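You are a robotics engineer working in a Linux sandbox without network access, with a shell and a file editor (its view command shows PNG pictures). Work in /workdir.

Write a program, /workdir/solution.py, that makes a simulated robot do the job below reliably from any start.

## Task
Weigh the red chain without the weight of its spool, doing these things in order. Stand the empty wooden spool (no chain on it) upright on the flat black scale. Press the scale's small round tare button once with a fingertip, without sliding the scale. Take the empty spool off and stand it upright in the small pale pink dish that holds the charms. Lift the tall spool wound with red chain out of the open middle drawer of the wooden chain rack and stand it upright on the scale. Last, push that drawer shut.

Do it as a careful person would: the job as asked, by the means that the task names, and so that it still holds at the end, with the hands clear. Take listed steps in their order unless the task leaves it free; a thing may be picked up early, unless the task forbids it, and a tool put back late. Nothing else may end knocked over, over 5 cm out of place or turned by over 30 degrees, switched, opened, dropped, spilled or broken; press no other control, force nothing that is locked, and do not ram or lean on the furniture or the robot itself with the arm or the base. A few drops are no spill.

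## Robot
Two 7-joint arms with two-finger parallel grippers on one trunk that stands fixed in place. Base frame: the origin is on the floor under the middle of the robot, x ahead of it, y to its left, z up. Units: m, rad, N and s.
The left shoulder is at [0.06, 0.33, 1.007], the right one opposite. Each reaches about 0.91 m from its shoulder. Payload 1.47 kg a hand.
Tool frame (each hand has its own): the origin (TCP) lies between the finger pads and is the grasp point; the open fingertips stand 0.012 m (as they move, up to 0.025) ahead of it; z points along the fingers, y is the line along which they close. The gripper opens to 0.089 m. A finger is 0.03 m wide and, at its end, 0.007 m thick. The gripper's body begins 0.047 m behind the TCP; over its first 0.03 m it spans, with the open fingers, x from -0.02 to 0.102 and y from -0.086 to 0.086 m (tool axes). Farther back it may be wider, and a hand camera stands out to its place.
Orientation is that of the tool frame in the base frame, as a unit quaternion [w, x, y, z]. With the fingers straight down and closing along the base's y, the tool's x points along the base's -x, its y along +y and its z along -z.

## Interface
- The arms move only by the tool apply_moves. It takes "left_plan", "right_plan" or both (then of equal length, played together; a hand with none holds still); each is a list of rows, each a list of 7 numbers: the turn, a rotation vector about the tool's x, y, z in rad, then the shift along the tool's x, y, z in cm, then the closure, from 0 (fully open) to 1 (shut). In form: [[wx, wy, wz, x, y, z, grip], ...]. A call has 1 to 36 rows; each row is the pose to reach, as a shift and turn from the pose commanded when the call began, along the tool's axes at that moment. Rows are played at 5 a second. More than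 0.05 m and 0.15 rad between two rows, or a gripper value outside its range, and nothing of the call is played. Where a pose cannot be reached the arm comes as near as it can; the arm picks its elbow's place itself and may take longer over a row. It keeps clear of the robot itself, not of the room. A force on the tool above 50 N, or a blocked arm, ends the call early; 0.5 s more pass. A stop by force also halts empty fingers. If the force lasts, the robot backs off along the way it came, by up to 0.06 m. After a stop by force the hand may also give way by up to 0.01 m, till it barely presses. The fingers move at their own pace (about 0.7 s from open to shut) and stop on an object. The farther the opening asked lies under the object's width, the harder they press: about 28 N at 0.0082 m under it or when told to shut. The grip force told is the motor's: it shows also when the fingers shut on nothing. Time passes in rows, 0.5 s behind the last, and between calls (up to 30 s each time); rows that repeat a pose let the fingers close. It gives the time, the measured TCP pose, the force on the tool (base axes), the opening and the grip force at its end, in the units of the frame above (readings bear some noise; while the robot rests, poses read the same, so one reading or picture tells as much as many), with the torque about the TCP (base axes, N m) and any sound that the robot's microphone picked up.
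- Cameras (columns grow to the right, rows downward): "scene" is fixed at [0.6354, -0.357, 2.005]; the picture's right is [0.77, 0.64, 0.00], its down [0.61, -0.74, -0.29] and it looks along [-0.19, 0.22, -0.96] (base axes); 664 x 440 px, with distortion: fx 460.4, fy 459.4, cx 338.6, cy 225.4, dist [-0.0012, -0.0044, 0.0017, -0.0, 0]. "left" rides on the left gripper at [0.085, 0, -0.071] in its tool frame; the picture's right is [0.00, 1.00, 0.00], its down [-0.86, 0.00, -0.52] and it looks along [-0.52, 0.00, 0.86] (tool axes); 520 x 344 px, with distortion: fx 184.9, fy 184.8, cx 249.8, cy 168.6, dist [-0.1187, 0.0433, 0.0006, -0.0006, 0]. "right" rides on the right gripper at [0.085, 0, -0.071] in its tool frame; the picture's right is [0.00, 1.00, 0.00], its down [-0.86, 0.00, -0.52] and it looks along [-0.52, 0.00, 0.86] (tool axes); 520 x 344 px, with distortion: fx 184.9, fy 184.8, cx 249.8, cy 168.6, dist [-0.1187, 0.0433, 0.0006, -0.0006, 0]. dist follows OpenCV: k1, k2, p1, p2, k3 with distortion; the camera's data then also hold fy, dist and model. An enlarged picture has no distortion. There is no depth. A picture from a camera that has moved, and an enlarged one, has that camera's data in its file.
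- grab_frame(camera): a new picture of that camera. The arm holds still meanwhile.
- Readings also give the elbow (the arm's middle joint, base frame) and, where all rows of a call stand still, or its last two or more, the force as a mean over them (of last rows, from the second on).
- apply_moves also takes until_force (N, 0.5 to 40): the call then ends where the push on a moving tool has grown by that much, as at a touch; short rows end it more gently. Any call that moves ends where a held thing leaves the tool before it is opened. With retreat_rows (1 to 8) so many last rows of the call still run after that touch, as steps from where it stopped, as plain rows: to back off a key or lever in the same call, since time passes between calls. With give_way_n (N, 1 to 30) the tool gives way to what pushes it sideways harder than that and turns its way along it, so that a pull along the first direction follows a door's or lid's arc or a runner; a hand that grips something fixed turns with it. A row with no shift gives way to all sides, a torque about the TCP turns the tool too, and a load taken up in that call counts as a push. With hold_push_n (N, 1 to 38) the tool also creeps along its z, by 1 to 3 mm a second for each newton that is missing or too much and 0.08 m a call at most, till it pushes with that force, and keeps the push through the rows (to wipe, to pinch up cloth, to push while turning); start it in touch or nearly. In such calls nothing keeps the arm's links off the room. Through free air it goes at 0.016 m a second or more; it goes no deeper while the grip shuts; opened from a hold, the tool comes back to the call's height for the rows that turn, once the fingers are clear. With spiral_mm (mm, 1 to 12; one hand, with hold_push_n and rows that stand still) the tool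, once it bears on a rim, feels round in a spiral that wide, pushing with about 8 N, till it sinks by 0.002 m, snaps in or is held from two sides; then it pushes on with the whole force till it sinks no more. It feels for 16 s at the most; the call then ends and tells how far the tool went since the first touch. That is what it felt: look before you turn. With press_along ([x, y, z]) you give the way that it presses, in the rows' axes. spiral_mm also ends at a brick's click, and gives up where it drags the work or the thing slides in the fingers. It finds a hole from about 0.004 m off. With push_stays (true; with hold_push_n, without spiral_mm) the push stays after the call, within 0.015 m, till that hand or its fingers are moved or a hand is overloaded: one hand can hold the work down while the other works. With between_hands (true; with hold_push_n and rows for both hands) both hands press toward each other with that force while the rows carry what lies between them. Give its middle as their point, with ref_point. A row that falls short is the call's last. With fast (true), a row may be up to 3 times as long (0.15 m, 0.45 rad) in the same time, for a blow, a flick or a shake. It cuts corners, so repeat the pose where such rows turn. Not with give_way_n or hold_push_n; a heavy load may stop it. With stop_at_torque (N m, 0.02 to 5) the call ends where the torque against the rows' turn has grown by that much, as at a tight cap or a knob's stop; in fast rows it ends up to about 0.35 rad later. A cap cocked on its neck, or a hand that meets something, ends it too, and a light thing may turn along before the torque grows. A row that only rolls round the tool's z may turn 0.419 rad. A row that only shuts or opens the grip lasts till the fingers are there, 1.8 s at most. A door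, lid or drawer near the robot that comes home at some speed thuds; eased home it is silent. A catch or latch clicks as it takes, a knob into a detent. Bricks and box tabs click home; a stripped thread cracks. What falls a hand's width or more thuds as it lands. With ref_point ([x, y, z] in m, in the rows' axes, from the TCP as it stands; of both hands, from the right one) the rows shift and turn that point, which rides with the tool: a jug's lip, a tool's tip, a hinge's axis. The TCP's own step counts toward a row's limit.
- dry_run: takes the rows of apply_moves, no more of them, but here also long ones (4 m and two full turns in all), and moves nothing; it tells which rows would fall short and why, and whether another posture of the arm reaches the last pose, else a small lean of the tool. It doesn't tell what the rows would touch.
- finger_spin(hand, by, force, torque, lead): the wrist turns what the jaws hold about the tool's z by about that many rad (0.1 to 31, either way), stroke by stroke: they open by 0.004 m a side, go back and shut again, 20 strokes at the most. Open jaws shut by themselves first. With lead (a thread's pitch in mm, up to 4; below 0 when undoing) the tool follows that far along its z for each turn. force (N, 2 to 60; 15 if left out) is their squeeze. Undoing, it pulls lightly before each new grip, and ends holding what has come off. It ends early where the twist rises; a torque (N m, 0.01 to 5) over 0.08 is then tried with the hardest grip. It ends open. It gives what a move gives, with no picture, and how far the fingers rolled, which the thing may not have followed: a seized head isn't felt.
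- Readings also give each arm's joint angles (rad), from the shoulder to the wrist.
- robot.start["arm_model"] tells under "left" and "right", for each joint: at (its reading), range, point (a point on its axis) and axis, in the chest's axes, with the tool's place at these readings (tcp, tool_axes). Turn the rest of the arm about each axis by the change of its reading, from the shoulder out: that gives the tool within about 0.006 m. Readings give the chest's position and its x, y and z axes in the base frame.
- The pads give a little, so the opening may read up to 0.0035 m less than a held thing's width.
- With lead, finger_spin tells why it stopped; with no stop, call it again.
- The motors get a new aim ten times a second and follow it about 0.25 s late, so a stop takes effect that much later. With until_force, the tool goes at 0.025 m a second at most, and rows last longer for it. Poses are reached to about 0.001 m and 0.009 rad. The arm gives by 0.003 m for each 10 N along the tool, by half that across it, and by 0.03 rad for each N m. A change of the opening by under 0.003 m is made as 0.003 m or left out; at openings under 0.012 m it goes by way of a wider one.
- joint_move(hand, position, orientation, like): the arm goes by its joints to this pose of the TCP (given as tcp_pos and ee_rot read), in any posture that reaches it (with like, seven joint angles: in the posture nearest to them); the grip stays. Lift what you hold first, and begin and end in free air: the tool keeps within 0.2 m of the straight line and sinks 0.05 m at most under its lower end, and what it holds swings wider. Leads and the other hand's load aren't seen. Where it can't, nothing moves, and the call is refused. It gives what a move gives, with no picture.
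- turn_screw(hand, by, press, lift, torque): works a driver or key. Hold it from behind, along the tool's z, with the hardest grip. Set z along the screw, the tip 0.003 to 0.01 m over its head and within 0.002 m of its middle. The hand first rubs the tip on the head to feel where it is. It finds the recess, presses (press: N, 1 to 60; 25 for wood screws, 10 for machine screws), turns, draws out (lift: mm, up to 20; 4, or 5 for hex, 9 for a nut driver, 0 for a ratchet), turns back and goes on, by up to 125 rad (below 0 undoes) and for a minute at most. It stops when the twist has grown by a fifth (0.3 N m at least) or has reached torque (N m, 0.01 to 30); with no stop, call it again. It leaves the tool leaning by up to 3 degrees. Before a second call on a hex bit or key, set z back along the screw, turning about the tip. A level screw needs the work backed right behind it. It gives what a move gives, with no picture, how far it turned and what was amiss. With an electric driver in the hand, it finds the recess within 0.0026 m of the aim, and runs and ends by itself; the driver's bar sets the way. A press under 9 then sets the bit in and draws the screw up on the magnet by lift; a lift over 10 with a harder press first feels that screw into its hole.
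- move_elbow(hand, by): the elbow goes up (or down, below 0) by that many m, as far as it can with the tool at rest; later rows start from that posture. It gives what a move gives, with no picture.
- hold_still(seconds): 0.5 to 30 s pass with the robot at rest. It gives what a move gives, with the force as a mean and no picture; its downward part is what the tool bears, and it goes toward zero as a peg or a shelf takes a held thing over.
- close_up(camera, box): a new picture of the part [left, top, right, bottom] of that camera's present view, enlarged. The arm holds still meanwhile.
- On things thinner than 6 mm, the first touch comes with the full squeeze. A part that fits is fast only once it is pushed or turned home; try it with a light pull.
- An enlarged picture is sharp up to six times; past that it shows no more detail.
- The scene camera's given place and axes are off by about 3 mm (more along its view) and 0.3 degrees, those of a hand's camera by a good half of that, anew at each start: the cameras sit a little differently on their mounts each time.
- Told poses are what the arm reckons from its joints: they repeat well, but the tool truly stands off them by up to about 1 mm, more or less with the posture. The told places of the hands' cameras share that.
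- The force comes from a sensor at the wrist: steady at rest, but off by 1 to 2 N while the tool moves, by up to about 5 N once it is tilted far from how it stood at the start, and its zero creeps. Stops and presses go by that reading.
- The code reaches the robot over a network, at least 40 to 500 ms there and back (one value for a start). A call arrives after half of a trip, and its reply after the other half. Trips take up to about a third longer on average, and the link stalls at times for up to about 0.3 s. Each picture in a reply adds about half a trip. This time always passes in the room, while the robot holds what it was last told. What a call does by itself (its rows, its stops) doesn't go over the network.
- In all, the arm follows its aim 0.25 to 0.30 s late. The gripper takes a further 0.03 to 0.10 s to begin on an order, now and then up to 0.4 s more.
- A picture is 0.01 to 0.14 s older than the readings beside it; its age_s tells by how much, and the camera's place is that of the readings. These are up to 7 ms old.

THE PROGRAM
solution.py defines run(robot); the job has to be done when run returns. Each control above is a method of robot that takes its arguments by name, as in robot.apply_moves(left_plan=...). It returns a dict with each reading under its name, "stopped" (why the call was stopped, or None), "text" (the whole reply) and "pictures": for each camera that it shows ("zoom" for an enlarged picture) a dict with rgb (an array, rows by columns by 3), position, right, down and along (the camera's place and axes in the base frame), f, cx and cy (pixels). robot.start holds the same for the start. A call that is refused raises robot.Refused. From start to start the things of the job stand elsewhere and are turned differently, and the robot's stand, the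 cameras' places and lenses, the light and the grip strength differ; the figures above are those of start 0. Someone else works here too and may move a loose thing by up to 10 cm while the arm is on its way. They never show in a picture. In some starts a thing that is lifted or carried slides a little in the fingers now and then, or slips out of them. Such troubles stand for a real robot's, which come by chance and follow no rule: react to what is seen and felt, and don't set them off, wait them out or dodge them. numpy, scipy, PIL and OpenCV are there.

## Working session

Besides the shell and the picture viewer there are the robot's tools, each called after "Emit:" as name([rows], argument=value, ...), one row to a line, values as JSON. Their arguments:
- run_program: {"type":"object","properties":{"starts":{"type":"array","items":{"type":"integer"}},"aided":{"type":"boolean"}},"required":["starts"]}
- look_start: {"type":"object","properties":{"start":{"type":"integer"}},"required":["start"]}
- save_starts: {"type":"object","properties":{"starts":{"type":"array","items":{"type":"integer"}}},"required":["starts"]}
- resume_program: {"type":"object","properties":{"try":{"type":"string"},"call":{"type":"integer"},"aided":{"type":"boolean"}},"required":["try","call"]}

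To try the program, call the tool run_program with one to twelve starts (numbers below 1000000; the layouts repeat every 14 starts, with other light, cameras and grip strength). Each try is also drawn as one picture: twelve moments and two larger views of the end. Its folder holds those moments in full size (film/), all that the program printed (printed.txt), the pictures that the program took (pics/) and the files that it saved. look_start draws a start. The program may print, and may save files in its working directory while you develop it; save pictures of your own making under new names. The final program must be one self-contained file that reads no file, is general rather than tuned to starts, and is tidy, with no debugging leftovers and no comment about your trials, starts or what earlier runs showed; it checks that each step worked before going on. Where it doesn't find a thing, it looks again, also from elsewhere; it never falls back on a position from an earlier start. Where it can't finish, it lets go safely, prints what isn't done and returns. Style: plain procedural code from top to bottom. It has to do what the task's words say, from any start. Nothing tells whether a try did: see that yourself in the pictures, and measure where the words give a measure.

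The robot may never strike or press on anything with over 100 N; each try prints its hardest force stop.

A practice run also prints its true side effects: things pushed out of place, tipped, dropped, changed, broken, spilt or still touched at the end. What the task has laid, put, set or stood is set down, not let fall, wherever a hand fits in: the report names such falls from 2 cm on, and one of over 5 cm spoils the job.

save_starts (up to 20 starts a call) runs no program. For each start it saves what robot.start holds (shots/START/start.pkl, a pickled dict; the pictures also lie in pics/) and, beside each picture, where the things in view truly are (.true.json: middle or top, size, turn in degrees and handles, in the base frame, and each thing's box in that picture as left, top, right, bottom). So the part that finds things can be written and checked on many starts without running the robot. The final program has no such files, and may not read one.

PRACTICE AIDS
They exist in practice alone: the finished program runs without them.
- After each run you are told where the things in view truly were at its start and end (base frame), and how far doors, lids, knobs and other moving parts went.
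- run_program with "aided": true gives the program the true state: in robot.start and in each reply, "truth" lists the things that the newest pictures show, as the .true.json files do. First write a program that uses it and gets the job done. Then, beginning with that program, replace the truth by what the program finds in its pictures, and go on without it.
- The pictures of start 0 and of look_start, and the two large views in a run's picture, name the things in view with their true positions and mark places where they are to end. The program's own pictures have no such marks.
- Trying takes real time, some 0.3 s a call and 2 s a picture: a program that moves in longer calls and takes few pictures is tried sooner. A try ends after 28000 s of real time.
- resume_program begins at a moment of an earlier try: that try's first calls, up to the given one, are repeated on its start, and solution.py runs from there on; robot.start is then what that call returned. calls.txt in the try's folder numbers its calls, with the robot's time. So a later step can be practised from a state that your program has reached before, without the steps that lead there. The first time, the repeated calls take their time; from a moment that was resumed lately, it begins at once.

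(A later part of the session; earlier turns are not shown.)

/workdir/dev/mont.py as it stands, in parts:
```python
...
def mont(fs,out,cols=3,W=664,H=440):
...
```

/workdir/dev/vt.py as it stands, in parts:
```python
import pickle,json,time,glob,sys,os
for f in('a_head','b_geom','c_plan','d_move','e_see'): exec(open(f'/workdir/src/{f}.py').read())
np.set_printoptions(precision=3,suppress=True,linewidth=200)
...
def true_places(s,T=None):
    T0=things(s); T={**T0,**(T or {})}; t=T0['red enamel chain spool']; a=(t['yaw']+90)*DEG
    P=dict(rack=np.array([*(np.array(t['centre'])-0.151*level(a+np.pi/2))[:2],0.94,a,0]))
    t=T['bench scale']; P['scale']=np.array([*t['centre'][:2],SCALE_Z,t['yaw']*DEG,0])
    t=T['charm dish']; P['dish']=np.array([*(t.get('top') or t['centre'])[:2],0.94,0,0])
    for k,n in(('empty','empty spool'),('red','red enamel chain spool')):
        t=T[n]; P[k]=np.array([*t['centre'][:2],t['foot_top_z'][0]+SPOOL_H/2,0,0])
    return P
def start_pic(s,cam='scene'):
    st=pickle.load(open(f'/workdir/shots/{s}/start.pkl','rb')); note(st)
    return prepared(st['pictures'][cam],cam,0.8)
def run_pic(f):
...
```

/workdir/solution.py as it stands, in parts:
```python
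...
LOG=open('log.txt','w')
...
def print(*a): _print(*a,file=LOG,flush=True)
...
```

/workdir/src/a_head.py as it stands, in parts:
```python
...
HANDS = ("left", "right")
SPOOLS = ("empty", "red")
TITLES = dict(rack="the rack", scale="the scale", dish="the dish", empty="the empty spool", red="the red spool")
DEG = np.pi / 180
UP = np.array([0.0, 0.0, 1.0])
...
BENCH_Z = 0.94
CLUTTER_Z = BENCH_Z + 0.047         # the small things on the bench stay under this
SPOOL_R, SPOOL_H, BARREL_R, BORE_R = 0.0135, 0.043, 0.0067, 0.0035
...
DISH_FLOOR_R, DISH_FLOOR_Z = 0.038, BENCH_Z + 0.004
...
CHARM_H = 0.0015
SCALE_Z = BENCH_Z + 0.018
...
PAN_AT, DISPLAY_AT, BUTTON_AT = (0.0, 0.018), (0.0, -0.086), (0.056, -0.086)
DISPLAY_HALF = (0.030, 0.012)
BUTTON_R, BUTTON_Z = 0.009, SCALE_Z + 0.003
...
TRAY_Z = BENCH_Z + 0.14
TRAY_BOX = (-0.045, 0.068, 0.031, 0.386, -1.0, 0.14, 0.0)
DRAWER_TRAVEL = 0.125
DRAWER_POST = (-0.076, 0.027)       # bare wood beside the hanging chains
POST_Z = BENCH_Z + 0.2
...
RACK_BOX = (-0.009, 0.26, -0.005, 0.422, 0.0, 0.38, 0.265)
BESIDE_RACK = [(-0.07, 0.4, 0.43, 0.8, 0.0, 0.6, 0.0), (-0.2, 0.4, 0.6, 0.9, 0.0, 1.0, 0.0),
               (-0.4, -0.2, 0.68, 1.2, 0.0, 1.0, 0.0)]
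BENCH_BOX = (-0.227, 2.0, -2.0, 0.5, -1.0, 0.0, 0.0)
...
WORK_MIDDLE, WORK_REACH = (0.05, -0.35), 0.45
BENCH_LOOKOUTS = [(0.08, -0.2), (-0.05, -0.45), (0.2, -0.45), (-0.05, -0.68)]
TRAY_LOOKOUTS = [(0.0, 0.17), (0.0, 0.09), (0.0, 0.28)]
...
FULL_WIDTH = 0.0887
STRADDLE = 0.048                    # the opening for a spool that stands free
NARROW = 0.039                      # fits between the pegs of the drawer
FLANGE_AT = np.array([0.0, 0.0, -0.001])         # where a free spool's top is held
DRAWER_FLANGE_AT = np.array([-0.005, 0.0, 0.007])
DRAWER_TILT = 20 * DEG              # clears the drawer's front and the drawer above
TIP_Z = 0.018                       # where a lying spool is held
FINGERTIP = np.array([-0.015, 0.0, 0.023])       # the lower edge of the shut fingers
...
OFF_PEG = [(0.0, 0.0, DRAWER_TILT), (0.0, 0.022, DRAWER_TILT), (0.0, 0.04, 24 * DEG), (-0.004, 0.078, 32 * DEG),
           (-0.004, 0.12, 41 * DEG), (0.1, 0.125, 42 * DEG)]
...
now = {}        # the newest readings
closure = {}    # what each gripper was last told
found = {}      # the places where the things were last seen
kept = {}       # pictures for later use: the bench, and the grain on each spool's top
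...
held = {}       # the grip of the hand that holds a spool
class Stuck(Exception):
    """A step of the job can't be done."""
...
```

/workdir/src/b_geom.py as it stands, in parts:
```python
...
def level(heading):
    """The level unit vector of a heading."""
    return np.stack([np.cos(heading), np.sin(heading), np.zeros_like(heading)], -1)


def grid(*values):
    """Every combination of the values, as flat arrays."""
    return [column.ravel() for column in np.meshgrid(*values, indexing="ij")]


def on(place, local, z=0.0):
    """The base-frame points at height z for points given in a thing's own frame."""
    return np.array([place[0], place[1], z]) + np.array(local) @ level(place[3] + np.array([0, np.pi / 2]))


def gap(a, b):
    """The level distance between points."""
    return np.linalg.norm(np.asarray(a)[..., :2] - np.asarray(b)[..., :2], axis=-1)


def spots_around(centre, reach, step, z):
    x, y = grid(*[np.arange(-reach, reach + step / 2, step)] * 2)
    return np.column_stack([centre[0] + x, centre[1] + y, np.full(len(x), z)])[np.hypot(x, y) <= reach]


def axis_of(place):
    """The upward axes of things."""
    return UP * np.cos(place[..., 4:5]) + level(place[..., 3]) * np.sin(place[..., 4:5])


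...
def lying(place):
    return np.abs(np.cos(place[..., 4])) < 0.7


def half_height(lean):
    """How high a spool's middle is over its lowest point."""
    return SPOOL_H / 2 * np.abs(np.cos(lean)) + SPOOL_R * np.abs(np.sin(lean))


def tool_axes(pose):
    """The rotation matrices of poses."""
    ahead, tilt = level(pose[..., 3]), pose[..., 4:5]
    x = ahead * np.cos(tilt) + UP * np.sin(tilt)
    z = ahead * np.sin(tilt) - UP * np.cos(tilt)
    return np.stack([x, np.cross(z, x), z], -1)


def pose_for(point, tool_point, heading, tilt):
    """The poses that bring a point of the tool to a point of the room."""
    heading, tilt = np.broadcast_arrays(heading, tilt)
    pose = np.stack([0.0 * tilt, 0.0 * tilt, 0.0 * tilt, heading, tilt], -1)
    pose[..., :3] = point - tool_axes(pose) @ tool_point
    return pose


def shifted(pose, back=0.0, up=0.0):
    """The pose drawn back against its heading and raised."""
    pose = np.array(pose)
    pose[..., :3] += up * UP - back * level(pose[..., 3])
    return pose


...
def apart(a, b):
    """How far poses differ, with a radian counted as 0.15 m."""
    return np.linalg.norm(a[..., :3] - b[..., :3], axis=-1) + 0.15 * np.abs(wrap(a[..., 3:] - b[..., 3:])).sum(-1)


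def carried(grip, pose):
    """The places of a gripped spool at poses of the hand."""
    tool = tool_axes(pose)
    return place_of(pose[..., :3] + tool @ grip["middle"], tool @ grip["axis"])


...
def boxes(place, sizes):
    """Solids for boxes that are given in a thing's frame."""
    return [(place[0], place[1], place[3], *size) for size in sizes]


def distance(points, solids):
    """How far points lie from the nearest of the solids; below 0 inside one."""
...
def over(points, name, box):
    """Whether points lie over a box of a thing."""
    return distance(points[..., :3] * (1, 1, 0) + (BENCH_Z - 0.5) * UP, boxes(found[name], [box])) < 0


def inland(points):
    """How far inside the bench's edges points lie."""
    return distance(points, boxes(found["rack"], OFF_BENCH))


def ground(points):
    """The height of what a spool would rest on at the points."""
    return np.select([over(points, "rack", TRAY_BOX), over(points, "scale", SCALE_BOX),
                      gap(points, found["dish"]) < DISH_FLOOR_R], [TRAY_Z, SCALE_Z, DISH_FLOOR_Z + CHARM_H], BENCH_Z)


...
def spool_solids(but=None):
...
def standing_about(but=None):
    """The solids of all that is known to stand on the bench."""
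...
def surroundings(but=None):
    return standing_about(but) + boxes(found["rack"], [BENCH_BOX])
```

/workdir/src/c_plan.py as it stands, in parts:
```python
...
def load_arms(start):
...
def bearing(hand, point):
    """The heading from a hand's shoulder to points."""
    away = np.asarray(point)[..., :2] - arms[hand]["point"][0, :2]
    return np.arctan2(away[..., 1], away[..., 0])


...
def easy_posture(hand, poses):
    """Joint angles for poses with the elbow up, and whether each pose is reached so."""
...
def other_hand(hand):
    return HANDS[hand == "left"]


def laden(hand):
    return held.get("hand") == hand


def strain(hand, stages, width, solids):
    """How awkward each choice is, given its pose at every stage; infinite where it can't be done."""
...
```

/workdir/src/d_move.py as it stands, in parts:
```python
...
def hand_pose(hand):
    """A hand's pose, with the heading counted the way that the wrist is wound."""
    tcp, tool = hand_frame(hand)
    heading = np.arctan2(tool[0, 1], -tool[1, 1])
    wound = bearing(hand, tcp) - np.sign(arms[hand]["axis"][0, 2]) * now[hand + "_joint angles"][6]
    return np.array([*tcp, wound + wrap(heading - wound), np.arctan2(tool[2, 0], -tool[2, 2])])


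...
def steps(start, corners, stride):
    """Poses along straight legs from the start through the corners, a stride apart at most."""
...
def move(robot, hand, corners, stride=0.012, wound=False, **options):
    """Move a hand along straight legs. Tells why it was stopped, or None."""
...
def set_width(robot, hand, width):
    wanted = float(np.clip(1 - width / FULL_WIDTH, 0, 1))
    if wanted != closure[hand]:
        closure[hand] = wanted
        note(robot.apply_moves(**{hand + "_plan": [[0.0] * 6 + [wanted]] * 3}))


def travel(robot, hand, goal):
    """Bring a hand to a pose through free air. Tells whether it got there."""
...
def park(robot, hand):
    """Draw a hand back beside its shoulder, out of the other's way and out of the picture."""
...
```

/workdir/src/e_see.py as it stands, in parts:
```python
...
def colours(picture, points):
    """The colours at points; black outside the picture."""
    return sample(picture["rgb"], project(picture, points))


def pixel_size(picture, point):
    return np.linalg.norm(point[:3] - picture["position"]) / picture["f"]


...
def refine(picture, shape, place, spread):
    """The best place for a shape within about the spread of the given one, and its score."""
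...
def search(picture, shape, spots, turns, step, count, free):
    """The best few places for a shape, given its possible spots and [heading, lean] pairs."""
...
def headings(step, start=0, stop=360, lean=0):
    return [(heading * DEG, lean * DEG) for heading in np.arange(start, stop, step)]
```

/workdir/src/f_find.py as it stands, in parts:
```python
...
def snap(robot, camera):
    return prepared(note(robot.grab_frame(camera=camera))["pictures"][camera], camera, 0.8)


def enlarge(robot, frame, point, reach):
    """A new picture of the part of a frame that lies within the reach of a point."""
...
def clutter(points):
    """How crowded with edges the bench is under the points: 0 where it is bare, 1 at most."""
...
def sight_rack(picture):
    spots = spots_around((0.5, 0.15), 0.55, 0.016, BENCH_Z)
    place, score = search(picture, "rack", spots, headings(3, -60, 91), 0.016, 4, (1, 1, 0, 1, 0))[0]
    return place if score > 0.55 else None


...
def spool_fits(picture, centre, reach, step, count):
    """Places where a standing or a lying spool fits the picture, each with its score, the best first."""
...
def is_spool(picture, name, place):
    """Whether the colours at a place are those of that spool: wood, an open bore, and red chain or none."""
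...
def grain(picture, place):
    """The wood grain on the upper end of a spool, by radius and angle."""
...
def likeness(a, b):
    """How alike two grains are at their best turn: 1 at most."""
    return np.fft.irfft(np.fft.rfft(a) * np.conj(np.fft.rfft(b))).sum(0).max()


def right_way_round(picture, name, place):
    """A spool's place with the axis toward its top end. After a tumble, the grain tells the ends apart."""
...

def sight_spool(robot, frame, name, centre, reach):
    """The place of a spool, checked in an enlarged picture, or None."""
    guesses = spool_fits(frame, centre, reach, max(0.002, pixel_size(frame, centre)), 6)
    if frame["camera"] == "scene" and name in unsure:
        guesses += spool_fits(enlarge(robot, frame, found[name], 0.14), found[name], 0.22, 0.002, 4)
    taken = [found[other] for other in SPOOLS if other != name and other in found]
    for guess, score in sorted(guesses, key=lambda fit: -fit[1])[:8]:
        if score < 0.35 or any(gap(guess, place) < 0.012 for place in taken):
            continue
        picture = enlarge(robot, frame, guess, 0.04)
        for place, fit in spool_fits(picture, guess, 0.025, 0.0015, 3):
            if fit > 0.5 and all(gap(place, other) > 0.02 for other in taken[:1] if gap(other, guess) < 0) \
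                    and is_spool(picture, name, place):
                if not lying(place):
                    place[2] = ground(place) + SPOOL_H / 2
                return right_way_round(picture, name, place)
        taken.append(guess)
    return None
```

```bash
cd /workdir && python3 - <<'EOF'
s=open('/workdir/src/f_find.py').read()
s=s[:s.index('def sight_spool')]
s+='''def sight_spool(robot, frame, name, centre, reach):
    """The place of a spool, checked in an enlarged picture, or None."""
    guesses = spool_fits(frame, centre, reach, max(0.002, pixel_size(frame, centre)), 6)
    if frame["camera"] == "scene" and name in unsure:
        guesses += spool_fits(enlarge(robot, frame, found[name], 0.14), found[name], 0.22, 0.002, 4)
    other = [found[spool] for spool in SPOOLS if spool != name and spool in found]
    tried = []
    for guess, score in sorted(guesses, key=lambda fit: -fit[1]):
        if score < 0.35 or len(tried) > 5 or any(gap(guess, place) < 0.015 for place in other + tried):
            continue
        tried.append(guess)
        picture = enlarge(robot, frame, guess, 0.04)
        for place, fit in spool_fits(picture, guess, 0.025, 0.0015, 3):
            if fit > 0.5 and all(gap(place, taken) > 0.02 for taken in other) and is_spool(picture, name, place):
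                if not lying(place):
                    place[2] = ground(place) + SPOOL_H / 2
                return right_way_round(picture, name, place)
    return None


def see(robot, camera, name, centre, reach):
    """Look for a thing within the reach of a point and note its place. Tells whether it was seen."""
    frame = snap(robot, camera)
    if name in SPOOLS:
        place = sight_spool(robot, frame, name, centre, reach)
    else:
        place = (sight_scale if name == "scale" else sight_dish)(frame, centre, reach)
    if place is not None:
        found[name] = place
    return place is not None


def off_peg(foot):
    """The poses that bring a spool which stands in the drawer off its peg and out."""
    heading = found["rack"][3]
    foot_at = DRAWER_FLANGE_AT - SPOOL_H * UP @ tool_axes(np.array([0, 0, 0, 0, DRAWER_TILT]))
    return np.array([pose_for(foot + up * UP - back * level(heading), foot_at, heading, tilt)
                     for back, up, tilt in OFF_PEG])


def look_out(robot, point):
    """Bring a hand to where its camera overlooks a point. Tells which hand, or None."""
    choices = []
    for hand in [held["hand"]] if held else HANDS:
        if point[2] >= TRAY_Z:
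            poses = off_peg(point)[-1:]
        else:
            heading = bearing(hand, point) + np.array([-40, 0, 40]) * DEG
            poses = shifted(pose_for(point, np.zeros(3), heading, 30 * DEG), 0.09, 0.15)
        cost = strain(hand, [poses], FULL_WIDTH, surroundings())
        choices += [(cost.min(), hand, poses[np.argmin(cost)])] if np.isfinite(cost.min()) else []
    for _, hand, pose in sorted(choices, key=lambda choice: choice[0]):
        park(robot, other_hand(hand))
        if not held:
            set_width(robot, hand, FULL_WIDTH)
        if travel(robot, hand, pose):
            return hand
    return None


def find(robot, name, hand=None):
    """Find a thing: with a hand's camera if one is given, else from above, else from lookouts.

    Tells which camera saw it.
    """
    if hand and see(robot, hand, name, found[name], 0.16):
        return hand
    rack = found["rack"]
    if name in found or name != "red":
        centre = found.get(name, on(rack, WORK_MIDDLE, BENCH_Z))
        if see(robot, "scene", name, centre, WORK_REACH):
            return "scene"
        for free in HANDS:
            if not laden(free):
                park(robot, free)
        if see(robot, "scene", name, centre, WORK_REACH):
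            return "scene"
    points = list(on(rack, TRAY_LOOKOUTS, TRAY_Z)) if name == "red" else []
    points += list(on(rack, BENCH_LOOKOUTS, BENCH_Z))
    if name in found:
        last = np.array([*found[name][:2], ground(found[name]) if name in SPOOLS else BENCH_Z])
        points = sorted([last] + points, key=lambda point: gap(point, last))
    for point in points:
        hand = look_out(robot, point)
        if hand and see(robot, hand, name, point, 0.25):
            return hand
    raise Stuck(f"{TITLES[name]} is nowhere to be seen")


def survey(robot):
    """Find the rack and the things on the bench."""
    for camera in ("scene", "scene", "scene", *HANDS):
        picture = snap(robot, camera)
        kept.setdefault("bench", picture)
        place = sight_rack(picture)
        if place is not None:
            break
    else:
        raise Stuck("the rack is nowhere to be seen")
    found.update(rack=place, drawer=place)
    for name in ("scale", "dish", "empty"):
        find(robot, name)


def refit_rack(robot, hand):
    """Correct the rack's place by the open drawer, which lies before a hand's camera."""
    rack = found["rack"]
    turns = headings(1, rack[3] / DEG - 3, rack[3] / DEG + 3.5)
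    spots = spots_around(rack, 0.03, 0.004, BENCH_Z)
    place, score = search(snap(robot, hand), "drawer", spots, turns, 0.004, 3, (1, 1, 0, 1, 0))[0]
    if score > 0.6:
        found.update(rack=place, drawer=place)


def shows_zero(robot, hand):
    """Whether the scale's display holds a nought, which is the only sign with a tall hole."""
    frame = snap(robot, hand)
    picture = enlarge(robot, frame, on(found["scale"], (0.015, DISPLAY_AT[1]), SCALE_Z), 0.055)
    panel, _ = refine(picture, "panel", found["scale"], (0.005, 0.005, 0.004, 0.03, 0))
    size = 0.0002
    local = np.stack(np.meshgrid(*[np.arange(0.002 - half, half - 0.002, size) for half in DISPLAY_HALF]), -1)
    shade = colours(picture, on(panel, local + DISPLAY_AT, panel[2]))[..., 1]
    light = np.uint8(shade > (np.percentile(shade, 3) + np.median(shade)) / 2)
    heights = cv2.connectedComponentsWithStats(light, connectivity=4)[2][1:, cv2.CC_STAT_HEIGHT] * size
    return bool(np.any((heights > 0.0085) & (heights < 0.014)))


def drawer_out(robot):
    """The drawer's place if it is still seen to stand out of the rack, else None."""
    picture, rack = snap(robot, "scene"), found["rack"]
    x, y = grid(np.arange(-0.015, DRAWER_TRAVEL - 0.03, 0.005), np.arange(-0.015, 0.016, 0.005))
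    spots = on(rack, np.column_stack([x, y]), BENCH_Z)
    place, score = search(picture, "drawer", spots, [(rack[3], 0)], 0.005, 2, (1, 1, 0, 0.5, 0))[0]
    return place if score > 0.6 else None
'''
open('/workdir/src/f_find.py','w').write(s)
EOF
cat > src/g_job.py <<'EOF'


# ---------------------------------------------------------------- choosing grips and rests

def tip_at(tilt):
    """The point of the tool that holds a lying spool with the fingers' lower corners just off the ground."""
    return np.array([-0.004 * tilt / (30 * DEG), 0.0, TIP_Z])


def grip_at(hand, name, pose, opening, cost, end=1):
    """A grip at a pose: where the spool sits in the tool, and the way in and out."""
    tool, place = tool_axes(pose), found[name]
    lift = max(CLUTTER_Z - ground(place), 0.025)
    return dict(hand=hand, name=name, opening=opening, cost=cost + 0.5 * apart(hover(pose), hand_pose(hand)),
                middle=(place[:3] - pose[:3]) @ tool, axis=end * axis_of(place) @ tool,
                hover=hover(pose), way_in=[shifted(pose, 0, 0.022), pose], way_out=[shifted(pose, 0, lift)])


def drawer_grips(hand, name):
    """The grip on a spool that stands in the drawer. It leaves over the low part of the drawer's right side."""
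    rack, place = found["rack"], found[name]
    way = off_peg(place[:3] - SPOOL_H / 2 * UP)
    leftward = level(rack[3] + np.pi / 2)
    outside = way[3].copy()
    outside[:3] -= ((place[:3] - rack[:3]) @ leftward + 0.085) * leftward
    q, reached = easy_posture(hand, np.vstack([way, outside]))
    if lying(place) or not reached.all():
        return []
    grip = grip_at(hand, name, way[0], NARROW, 2 * max(0.0, 1 - q[:, 3].min()))
    return [dict(grip, hover=way[-1], way_in=way[-2::-1], way_out=[*way[1:4], outside])]


def grips(hand, name):
    """The ways in which a hand can take a spool where it is, each at its easiest heading."""
    place = found[name]
    if over(place, "rack", TRAY_BOX):
        return drawer_grips(hand, name)
    middle, axis = place[:3], axis_of(place)
    top, any_way = middle + SPOOL_H / 2 * UP, bearing(hand, place) + np.arange(-90, 91, 15) * DEG
    if lying(place):
        ways = []
        for end in (1, -1):
            along, flange = np.array([place[3] + (end < 0) * np.pi]), middle + 0.02 * end * axis
            for point, opening, heading, tilts, fee in ((flange, NARROW, along, (-30, -25, -20, 0, 20), 0.0),
                                                        (middle, 0.033, along, (-20, 0, 20), 0.5),
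                                                        (middle, 0.056, along + np.pi / 2, (0, 20), 0.7)):
                ways += [(point, tip_at(tilt), opening, heading, tilt, fee, end if name in unsure else 1)
                         for tilt in np.array(tilts) * DEG]
    elif axis[2] > 0:
        ways = [(top, FLANGE_AT, STRADDLE, any_way, tilt, 0.5 * abs(tilt - 30 * DEG), 1)
                for tilt in np.arange(10, 51, 10) * DEG]
    else:
        ways = [(top, tip_at(-30 * DEG), STRADDLE, any_way, tilt, 3 * abs(tilt - 60 * DEG), 1)
                for tilt in np.array([40, 50, 60]) * DEG]
    choices, solids = [], surroundings(name)
    for point, tool_point, opening, heading, tilt, fee, end in ways:
        poses = pose_for(point, tool_point, heading, tilt)
        cost = strain(hand, [poses, hover(poses)], opening, solids) + fee
        if np.isfinite(cost.min()):
            best = np.argmin(cost + 0.5 * apart(hover(poses), hand_pose(hand)))
            choices.append(grip_at(hand, name, poses[best], opening, cost[best], end))
    return choices


def goal_spots(goal):
    """Where a spool may stand on the scale or in the dish, and a fee for being off the middle."""
    if goal == "dish":
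        return np.array([[*found["dish"][:2], DISH_FLOOR_Z + CHARM_H]]), np.zeros(1)
    radius, angle = grid([0.015, 0.03], np.arange(8) * 45 * DEG)
    radius, angle = np.append(0, radius), np.append(0, angle)
    return on(found["scale"], PAN_AT, SCALE_Z) + radius[:, None] * level(angle), 20 * radius


def bench_spots(name):
    """Bare spots of the bench near a spool, and a fee for each."""
    spots = spots_around(on(found["rack"], WORK_MIDDLE), 0.34, 0.025, BENCH_Z)
    free = distance(spots + 0.01 * UP, standing_about(name))
    fees = (4 * clutter(spots) + 3 * gap(spots, found[name]) + 3 * np.exp(-np.abs(free) / 0.025)
            + 3 * np.exp(-np.abs(inland(spots)) / 0.04))
    fees[(free < 0.028) | (inland(spots) < 0.035) | (ground(spots) > BENCH_Z)] = np.inf
    best = np.argsort(fees)[:80:2]
    return spots[best], fees[best]


def rests(grip, spots, fees, upright):
    """Poses that stand or lay a gripped spool on the spots, their heights of rest and their costs."""
    hand, tilts = grip["hand"], np.arange(-35, 71, 5) * DEG
    lean = carried(grip, pose_for(np.zeros(3), np.zeros(3), 0.0, tilts))[:, 4]
    off = lean if upright else np.abs(lean - np.pi / 2)
    fitting = [k for k in np.argsort(off + 0.1 * np.abs(tilts - 30 * DEG))[:4] if off[k] < (11 if upright else 21) * DEG]
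    swings = np.arange(-60, 61, 20) if upright else np.arange(-120, 121, 30)
    spot, swing, k = grid(np.arange(len(spots)), swings * DEG, np.array(fitting, int))
    middles = spots[spot] + np.outer(half_height(lean[k]), UP)
    poses = pose_for(middles, grip["middle"], bearing(hand, middles) + swing, tilts[k])
    cost = strain(hand, [poses, hover(poses)], grip["opening"], surroundings(grip["name"]))
    return poses, spots[spot, 2], cost + fees[spot] + 3 * off[k]


def onward(name, places, goal):
    """How awkward it is for the better hand to take spools from these places and stand them on the goal."""
    flat, solids, costs = lying(places[0]), surroundings(name), []
    tilt, put_tilt = (-30 * DEG, 60 * DEG) if flat else (30 * DEG, 35 * DEG)
    spots, _ = goal_spots(goal)
    spot, swing = grid(np.arange(len(spots)), np.arange(-60, 61, 20) * DEG)
    for hand in HANDS:
        take = pose_for(places[:, :3] + 0.02 * axis_of(places), tip_at(tilt) if flat else FLANGE_AT,
                        places[:, 3] if flat else bearing(hand, places), tilt)
        put = pose_for(spots[spot] + SPOOL_H * UP, tip_at(tilt) if flat else FLANGE_AT,
                       bearing(hand, spots[spot]) + swing, put_tilt)
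        costs.append(strain(hand, [take, hover(take)], STRADDLE, solids) + strain(hand, [put], STRADDLE, solids).min())
    return np.min(costs, axis=0)


def easiest_rest(grip, poses, heights, cost, on_goal):
    if not np.isfinite(cost).any():
        return None
    best = np.argmin(cost + 0.5 * apart(poses, hand_pose(grip["hand"])) * laden(grip["hand"]))
    lift = max(CLUTTER_Z - heights[best], 0.025)
    return dict(hand=grip["hand"], opening=0.0, cost=cost[best], on_goal=on_goal, pose=poses[best], lift=lift,
                hover=shifted(poses[best], 0.045 * on_goal, lift))


def goal_rest(grip, goal):
    """The easiest way to stand a gripped spool on the goal, or None."""
    return easiest_rest(grip, *rests(grip, *goal_spots(goal), True), True)


def bench_rest(grip, goal):
    """A halt on the bench from which a new grip gets the spool to the goal, or None."""
    spots, fees = bench_spots(grip["name"])
    for upright in (True, False):
        poses, heights, cost = rests(grip, spots, fees, upright)
        usable = np.isfinite(cost)
        if usable.any():
            places = carried(grip, poses[usable])
            places[:, 4] = 0 if upright else np.pi / 2
            places[:, 2] = BENCH_Z + half_height(places[:, 4])
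            cost[usable] += onward(grip["name"], places, goal)
            if np.isfinite(cost).any():
                return easiest_rest(grip, poses, heights, cost, False)
    return None


def plan_grip(name, goal):
    """The easiest grip that brings a spool straight to the goal, else to a halt on the bench."""
    choices = sorted((grip for hand in HANDS for grip in grips(hand, name)), key=lambda grip: grip["cost"])
    direct = [(grip["cost"] + rest["cost"], k) for k, grip in enumerate(choices) if (rest := goal_rest(grip, goal))]
    if direct:
        return choices[min(direct)[1]]
    for grip in choices:
        if bench_rest(grip, goal):
            return grip
    raise Stuck(f"no hand can bring {TITLES[name]} to {TITLES[goal]}")


def plan_rest(goal):
    rest = goal_rest(held, goal) or bench_rest(held, goal)
    if rest is None:
        raise Stuck(f"{TITLES[goal]} is out of reach")
    return rest


def plan_press():
    """The easiest pose that puts a fingertip on the tare button."""
    button, choices = on(found["scale"], BUTTON_AT, BUTTON_Z), []
    swing, tilt = grid(np.arange(-60, 61, 20) * DEG, np.arange(20, 51, 5) * DEG)
    for hand in HANDS:
        poses = pose_for(button, FINGERTIP, bearing(hand, button) + swing, tilt)
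        cost = (strain(hand, [shifted(poses, 0, 0.004)], 0.0, surroundings())
                + strain(hand, [hover(poses)], FULL_WIDTH, surroundings())
                + 0.5 * np.abs(tilt - 25 * DEG) + 0.5 * apart(hover(poses), hand_pose(hand)))
        pose = poses[np.argmin(cost)]
        choices.append(dict(hand=hand, opening=FULL_WIDTH, cost=cost.min(), pose=pose, hover=hover(pose)))
    press = min(choices, key=lambda choice: choice["cost"])
    if not np.isfinite(press["cost"]):
        raise Stuck("the tare button is out of reach")
    return press


def plan_push():
    """The hand that pushes the drawer, and its poses before the drawer, short of the end and past the end."""
    rack, choices = found["rack"], []
    inward, tip = level(rack[3]), FINGERTIP * (-1, 1, 1)
    now_at, shut_at = on(found["drawer"], DRAWER_POST, POST_Z), on(rack, DRAWER_POST, POST_Z) + DRAWER_TRAVEL * inward
    swing, tilt = grid(np.arange(-30, 31, 10) * DEG, np.arange(45, 86, 5) * DEG)
    stages = [pose_for(point, tip, rack[3] + swing, tilt)
              for point in (now_at - 0.05 * inward, shut_at - 0.02 * inward, shut_at + 0.015 * inward)]
    for hand in HANDS:
        cost = (strain(hand, stages[:1], 0.0, surroundings())
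                + strain(hand, stages[1:2], 0.0, boxes(rack, [RACK_BOX, BENCH_BOX] + BESIDE_RACK) + spool_solids())
                + strain(hand, stages[2:], 0.0, boxes(rack, BESIDE_RACK))
                + np.abs(swing) + 0.3 * np.abs(tilt - 60 * DEG))
        choices.append((cost.min(), hand, [poses[np.argmin(cost)] for poses in stages]))
    cost, hand, poses = min(choices, key=lambda choice: choice[0])
    if not np.isfinite(cost):
        raise Stuck("the drawer is out of reach")
    return hand, poses


# ---------------------------------------------------------------- the job

def go_to(robot, hand, pose, opening):
    """Clear the other hand away and bring this one to a pose."""
    park(robot, other_hand(hand))
    set_width(robot, hand, opening)
    if not travel(robot, hand, pose):
        raise Stuck(f"the {hand} hand finds no free way")


def close_in(robot, name, plan, *details):
    """Bring a hand over its work on a thing, look at the thing, and plan anew until the plan holds."""
    choice = plan(*details)
    for _ in range(6):
        hand = choice["hand"]
        go_to(robot, hand, choice["hover"], choice["opening"])
        if not choice.get("on_goal", True):
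            return choice
        camera = find(robot, name, hand)
        before, choice = choice, plan(*details)
        if choice["hand"] == hand and (camera == hand or held) and apart(before["hover"], choice["hover"]) < 0.025:
            if apart(hand_pose(hand), choice["hover"]) > 0.03:
                go_to(robot, hand, choice["hover"], choice["opening"])
            set_width(robot, hand, choice["opening"])
            return choice
    raise Stuck(f"{TITLES[name]} can't be seen well enough")


def pick(robot, name, goal):
    """Take hold of a spool and lift it clear. Tells whether that worked."""
    grip = close_in(robot, name, plan_grip, name, goal)
    hand = grip["hand"]
    if over(found[name], "rack", TRAY_BOX):
        refit_rack(robot, hand)
    way = [grip["hover"], *grip["way_in"]]
    if not move(robot, hand, way[:-1], until_force=8):
        move(robot, hand, way[-1:], 0.003, until_force=5)
    if apart(hand_pose(hand), way[-1]) < 0.007:
        set_width(robot, hand, 0.0)
    if not 0.012 < now[hand + "_width"] < grip["opening"] - 0.005:
        set_width(robot, hand, grip["opening"])
        nearest = np.argmin(apart(np.array(way), hand_pose(hand)))
        move(robot, hand, way[max(nearest - 1, 0)::-1])
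        return False
    held.update(grip)
    try:
        move(robot, hand, grip["way_out"][:1], 0.007)
        if len(grip["way_out"]) > 1:
            move(robot, hand, grip["way_out"][1:], 0.016)
    except Slipped:
        nearest = np.argmin(apart(np.array(grip["way_out"]), hand_pose(hand)))
        move(robot, hand, grip["way_out"][min(nearest + 1, len(grip["way_out"]) - 1):])
        raise
    return True


def lower(robot, pose):
    """Let the held spool down to about a pose until it touches, and leave it there."""
    hand, name = held["hand"], held["name"]
    move(robot, hand, [shifted(pose, 0, 0.012)], 0.004, until_force=6)
    for _ in range(2):
        move(robot, hand, [shifted(pose, 0, -0.01)], 0.001, until_force=3)
        if hand_pose(hand)[2] < pose[2] + 0.004:
            break
    place = carried(held, hand_pose(hand))
    place[4] = np.round(place[4] / (np.pi / 2)) * np.pi / 2
    place[2] = ground(place) + half_height(place[4])
    found[name], opening = place, held["opening"]
    held.clear()
    set_width(robot, hand, opening)
    move(robot, hand, [shifted(hand_pose(hand), 0, 0.025), hover(pose)], 0.01)


def stands_on(name, goal):
    """Whether a spool was last seen upright on the scale's pan or on the dish's floor."""
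    middle, reach = (found["dish"], 0.03) if goal == "dish" else (on(found["scale"], PAN_AT), 0.06)
    return found[name][4] < 0.3 and gap(found[name], middle) < reach


def bring(robot, name, goal):
    """Stand a spool upright on the scale or in the dish, however it lies and wherever it gets to."""
    if name not in found:
        find(robot, name)
    for _ in range(10):
        try:
            if not pick(robot, name, goal):
                continue
            hand = held["hand"]
            rest = close_in(robot, goal, plan_rest, goal)
            move(robot, hand, [shifted(rest["pose"], 0, rest["lift"])])
            lower(robot, rest["pose"])
        except Slipped:
            note(robot.hold_still(seconds=2))
            find(robot, name)
            continue
        find(robot, name, hand)
        if rest["on_goal"] and name not in unsure and stands_on(name, goal):
            return
    raise Stuck(f"{TITLES[name]} won't stand where it should")


def tare(robot):
    """Press the tare button once; again only if it neither clicked nor set the display to zero."""
    for _ in range(4):
        press = close_in(robot, "scale", plan_press)
        hand, pose = press["hand"], press["pose"]
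        if shows_zero(robot, hand):
            find(robot, "empty", hand)
            if not stands_on("empty", "scale"):
                bring(robot, "empty", "scale")
                continue
        go_to(robot, hand, press["hover"], 0.0)
        move(robot, hand, [shifted(pose, 0, 0.025), shifted(pose, 0, 0.007)], 0.008)
        rows = steps(hand_pose(hand), [shifted(hand_pose(hand), 0, -0.015)], 0.001)
        play(robot, hand, rows + [shifted(rows[-1], 0, up) for up in (0.008, 0.02)], until_force=6, retreat_rows=2)
        clicked = "click" in now["text"]
        move(robot, hand, [press["hover"]], 0.01)
        set_width(robot, hand, FULL_WIDTH)
        if clicked or shows_zero(robot, hand):
            return
    raise Stuck("the tare button doesn't answer")


def shut_drawer(robot):
    """Push the drawer in by its right post, and ease it home."""
    for _ in range(3):
        hand, (before, short, past) = plan_push()
        go_to(robot, hand, before, 0.0)
        stopped = move(robot, hand, [short], 0.008, until_force=15) or move(robot, hand, [past], 0.002, until_force=10)
        home = stopped and apart(hand_pose(hand), past) < 0.027
        move(robot, hand, [before])
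        park(robot, hand)
        place = drawer_out(robot)
        if home and place is None:
            found["drawer"] = np.array([*on(found["rack"], (DRAWER_TRAVEL, 0), BENCH_Z), *found["rack"][3:]])
            return
        if place is not None:
            found["drawer"] = place
    raise Stuck("the drawer won't shut")


def check_spools(robot):
    """See that both spools still stand where they belong, and put right what doesn't."""
    for name, goal in (("empty", "dish"), ("red", "scale")):
        find(robot, goal)
        find(robot, name)
        if not stands_on(name, goal):
            bring(robot, name, goal)


def let_go(robot):
    """Set a spool that is still held down on what lies under it."""
    place = carried(held, hand_pose(held["hand"]))
    try:
        lower(robot, shifted(hand_pose(held["hand"]), 0, ground(place) + half_height(place[4]) - place[2]))
    except Slipped:
        print("The spool slipped out on the way down.")


def run(robot):
    note(robot.start)
    load_arms(robot.start)
    closure.update(left=0.0, right=0.0)
    to_do = ["stand the empty spool on the scale", "press the tare button", "stand the empty spool in the dish",
             "stand the red spool on the scale", "shut the drawer", "check the spools"]
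    try:
        survey(robot)
        bring(robot, "empty", "scale")
        to_do.pop(0)
        tare(robot)
        to_do.pop(0)
        bring(robot, "empty", "dish")
        to_do.pop(0)
        bring(robot, "red", "scale")
        to_do.pop(0)
        shut_drawer(robot)
        to_do.pop(0)
        check_spools(robot)
        print("Done.")
    except (Stuck, robot.Refused) as trouble:
        print(f"Stopped: {trouble}. Not done: {', '.join(to_do)}.")
        if held:
            let_go(robot)
    if "rack" in found:
        for hand in HANDS:
            park(robot, hand)
EOF
cat > dev/log.py <<'EOF'


# ---- development logging
import pickle, time, traceback
np.set_printoptions(precision=3,suppress=True,linewidth=200)
TRUE={}; LOG=open('log.txt','w'); CALLS=[0]; NP=[0]
def log(*a): print('%3d %6.1f'%(CALLS[0],now.get('t',0)),*a,file=LOG,flush=True)
TN={'empty':'empty spool','red':'red enamel chain spool','scale':'bench scale','dish':'charm dish'}
_note=note
def note(reply):
    for t in reply.get('truth',[]): TRUE[t['name']]=dict(t,t=reply.get('t'))
    CALLS[0]+=1
    return _note(reply)
_play=play
def play(robot,hand,poses,**o):
    try: s=_play(robot,hand,poses,**o)
    except Slipped: log('SLIPPED',hand_pose(hand),now['stopped']); raise
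    log('   move',hand[0],len(poses),hand_pose(hand),'miss %.1f'%(1000*apart(hand_pose(hand),np.array(poses[-1]))),'F',np.round(now[hand+'_wrist_force'],1),'w',now[hand+'_width'],(s or '')[:40],'CLICK' if 'click' in now['text'] else '','THUD' if 'thud' in now['text'] else '')
    return s
_prepared=prepared
def prepared(p,camera,soft):
    NP[0]+=1; q=dict(p); q['state']={k:v for k,v in now.items() if k not in('text','arm_model')}; q['state'].update(held=dict(held),found=dict(found),unsure=set(unsure))
    pickle.dump(q,open('x_%03d_%s%s.pkl'%(NP[0],camera,'_z' if soft>1 else ''),'wb'))
    return _prepared(p,camera,soft)
def tinfo(name):
    t=TRUE.get(TN[name])
    if not t or name not in found: return ''
    c=np.array(t.get('centre') or t['top']); return 'err %s tilt %s age %.0f'%(np.round(1000*(found[name][:3]-c)),t.get('tilt'),now['t']-t['t'])
_see=see
def see(robot,camera,name,centre,reach):
    n=NP[0]; old=found.get(name); r=_see(robot,camera,name,centre,reach)
    log('SEE',camera,name,r,'pics %d-%d'%(n+1,NP[0]),found.get(name),'' if old is None else 'shift %.0f'%(1000*gap(old,found[name])),'unsure' if name in unsure else '',tinfo(name))
    if held and TRUE.get(TN[held['name']]):
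        t=TRUE[TN[held['name']]]; log('   in hand off',np.round(1000*(np.array(t['centre'])-carried(held,hand_pose(held['hand']))[:3]),1),'tilt',t['tilt'],'age %.0f'%(now['t']-t['t']))
    return r
def traced(name,show):
    f=globals()[name]
    def g(*a):
        t=time.time(); r=f(*a); log(name,[x for x in a if isinstance(x,str)],show(r),'%.1fs'%(time.time()-t)); return r
    globals()[name]=g
traced('plan_grip',lambda g:(g['hand'],g['way_in'][-1],g['opening'],round(g['cost'],2)))
traced('plan_rest',lambda g:(g['hand'],g['pose'],g['on_goal'],round(g['cost'],2)))
traced('plan_press',lambda g:(g['hand'],g['pose'],round(g['cost'],2)))
traced('plan_route',lambda r:r is not None)
for n in('shows_zero','drawer_out','likeness','sight_rack','pick','plan_push'): traced(n,lambda r:r)
_run=run
def run(robot):
    try: _run(robot)
    except Exception: log(traceback.format_exc()); raise
    log('END',found)
EOF
cat > dev/build.sh <<'EOF'
cd /workdir; cat src/a_head.py src/b_geom.py src/c_plan.py src/d_move.py src/e_see.py src/f_find.py src/g_job.py > clean.py
if [ "$1" = clean ]; then cp clean.py solution.py; else cat clean.py dev/log.py > solution.py; fi
EOF
sh dev/build.sh; wc clean.py; python3 --version; python3 -m pyflakes clean.py 2>&1 | head; df -h /workdir | tail -1
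sed -i "s/'d_move','e_see')/'d_move','e_see','f_find','g_job')/" dev/vt.py
cat > tmp/t6.py <<'EOF'
exec(open('/workdir/dev/vt.py').read())
def setup(P): found.clear(); found.update(P); found['drawer']=P['rack']
def g(f,k):
    p,P=run_pic(f); setup(P); pl,v=refine(p,'face',P[k],(0.006,0.006,0.004,0,0)); pl[2]=P[k][2]; pl,v=refine(p,'face',pl,(0.002,0.002,0.0,0,0))
    return grain(p,pl),is_spool(p,k,pl),is_spool(p,'red' if k=='empty' else 'empty',pl)
R='/workdir/runs/'
for k,ref,pats in(('empty','008_start19/x_02_empty_z',['008*/x_02_empty_z','008*/x_11_placed_z','008*/x_26_placed_z','009*/x_*fallen_z']),('red','008_start19/x_29_red_z',['00[78]*/x_29_red_z','00[78]*/x_31_red2_z','00[78]*/x_40_placed_z'])):
    a=g(R+ref+'.pkl',k)[0]
    for pat in pats:
        r=[g(f,k) for f in sorted(glob.glob(R+pat+'.pkl'))]
        print(k,pat,np.round([likeness(a,b[0]) for b in r],2),[int(b[1]) for b in r],[int(b[2]) for b in r])
for pat in('x_13_button_z','x_15_tared_z'):
    out=[]
    for f in sorted(glob.glob(R+'00[78]*/'+pat+'.pkl')):
        p,P=run_pic(f); setup(P); snap=lambda *a:p; enlarge=lambda *a:p
        out.append(int(shows_zero(None,None)))
    print(pat,out)
for f in sorted(glob.glob(R+'00[78]*/x_*_end.pkl'))+list(range(0,74,6)):
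    p,P=run_pic(f) if isinstance(f,str) else (start_pic(f),true_places(f)); setup(P); snap=lambda *a:p
    rack=P['rack']; x, y = grid(np.arange(-0.015, DRAWER_TRAVEL - 0.03, 0.005), np.arange(-0.015, 0.016, 0.005))
    print(str(f)[-20:],'%.2f'%search(p,"drawer",on(rack, np.column_stack([x, y]), BENCH_Z), [(rack[3], 0)], 0.005, 2, (1, 1, 0, 0.5, 0))[0][1],end='; ')
ims=[]
for s in(1,7,13):
    p=start_pic(s); kept['bench']=p; P=true_places(s); x,y=np.meshgrid(np.arange(-0.3,0.5,0.002),np.arange(-0.8,0,0.002)); X=on(P['rack'],np.stack([x,y],-1),BENCH_Z)
    ims+=[colours(p,X)[...,::-1].astype(np.uint8),cv2.cvtColor((255*clutter(X)).astype(np.uint8),cv2.COLOR_GRAY2BGR)]
mont(ims,'/workdir/tmp/a.png',6,300,300)
EOF
python3 tmp/t6.py
```

```text
 1306  7815 61473 clean.py
Python 3.13.15
python3.13: No module named pyflakes
/dev/vda        252G  2.3G   79G   3% /
empty 008*/x_02_empty_z [0.83 0.89 1.   0.74 0.85 0.9  0.81 0.81 0.87 0.75] [1, 1, 1, 1, 1, 1, 1, 1, 1, 1] [1, 1, 1, 1, 1, 1, 1, 1, 1, 1]
empty 008*/x_11_placed_z [0.86 0.82 0.84 0.82 0.85 0.84 0.86 0.73] [1, 1, 1, 1, 1, 1, 1, 1] [1, 1, 1, 1, 1, 1, 1, 1]
empty 008*/x_26_placed_z [0.75 0.87 0.85 0.9  0.81 0.87] [1, 1, 1, 1, 1, 1] [1, 1, 1, 1, 1, 1]
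empty 009*/x_*fallen_z [0.23 0.21 0.23] [1, 1, 1] [1, 0, 0]
red 00[78]*/x_29_red_z [0.94 0.91 0.95 0.92 1.   0.94 0.95 0.94] [1, 1, 1, 1, 1, 1, 1, 1] [1, 1, 1, 1, 1, 1, 1, 1]
red 00[78]*/x_31_red2_z [0.78 0.78 0.84 0.81 0.84 0.83 0.84 0.83] [1, 1, 1, 1, 1, 1, 1, 1] [1, 1, 1, 1, 1, 1, 1, 1]
red 00[78]*/x_40_placed_z [0.89 0.86 0.8  0.85 0.67 0.86 0.8 ] [1, 1, 1, 1, 1, 1, 1] [1, 1, 1, 1, 1, 1, 1]
x_13_button_z [0, 0, 0, 0, 0, 0, 0, 0, 0, 0, 0]
x_15_tared_z [1, 1, 1, 1, 0, 1, 1, 1, 1, 1, 1]
_start0/x_45_end.pkl 0.37; _start1/x_56_end.pkl 0.49; _start2/x_45_end.pkl 0.56; _start8/x_45_end.pkl 0.47; start19/x_45_end.pkl 0.34; start21/x_45_end.pkl 0.35; start27/x_56_end.pkl 0.32; 0 0.78; 6 0.74; 12 0.77; 18 0.64; 24 0.71; 30 0.82; 36 0.86; 42 0.77; 48 0.73; 54 0.67; 60 0.69; 66 0.72; 72 0.77; 
```

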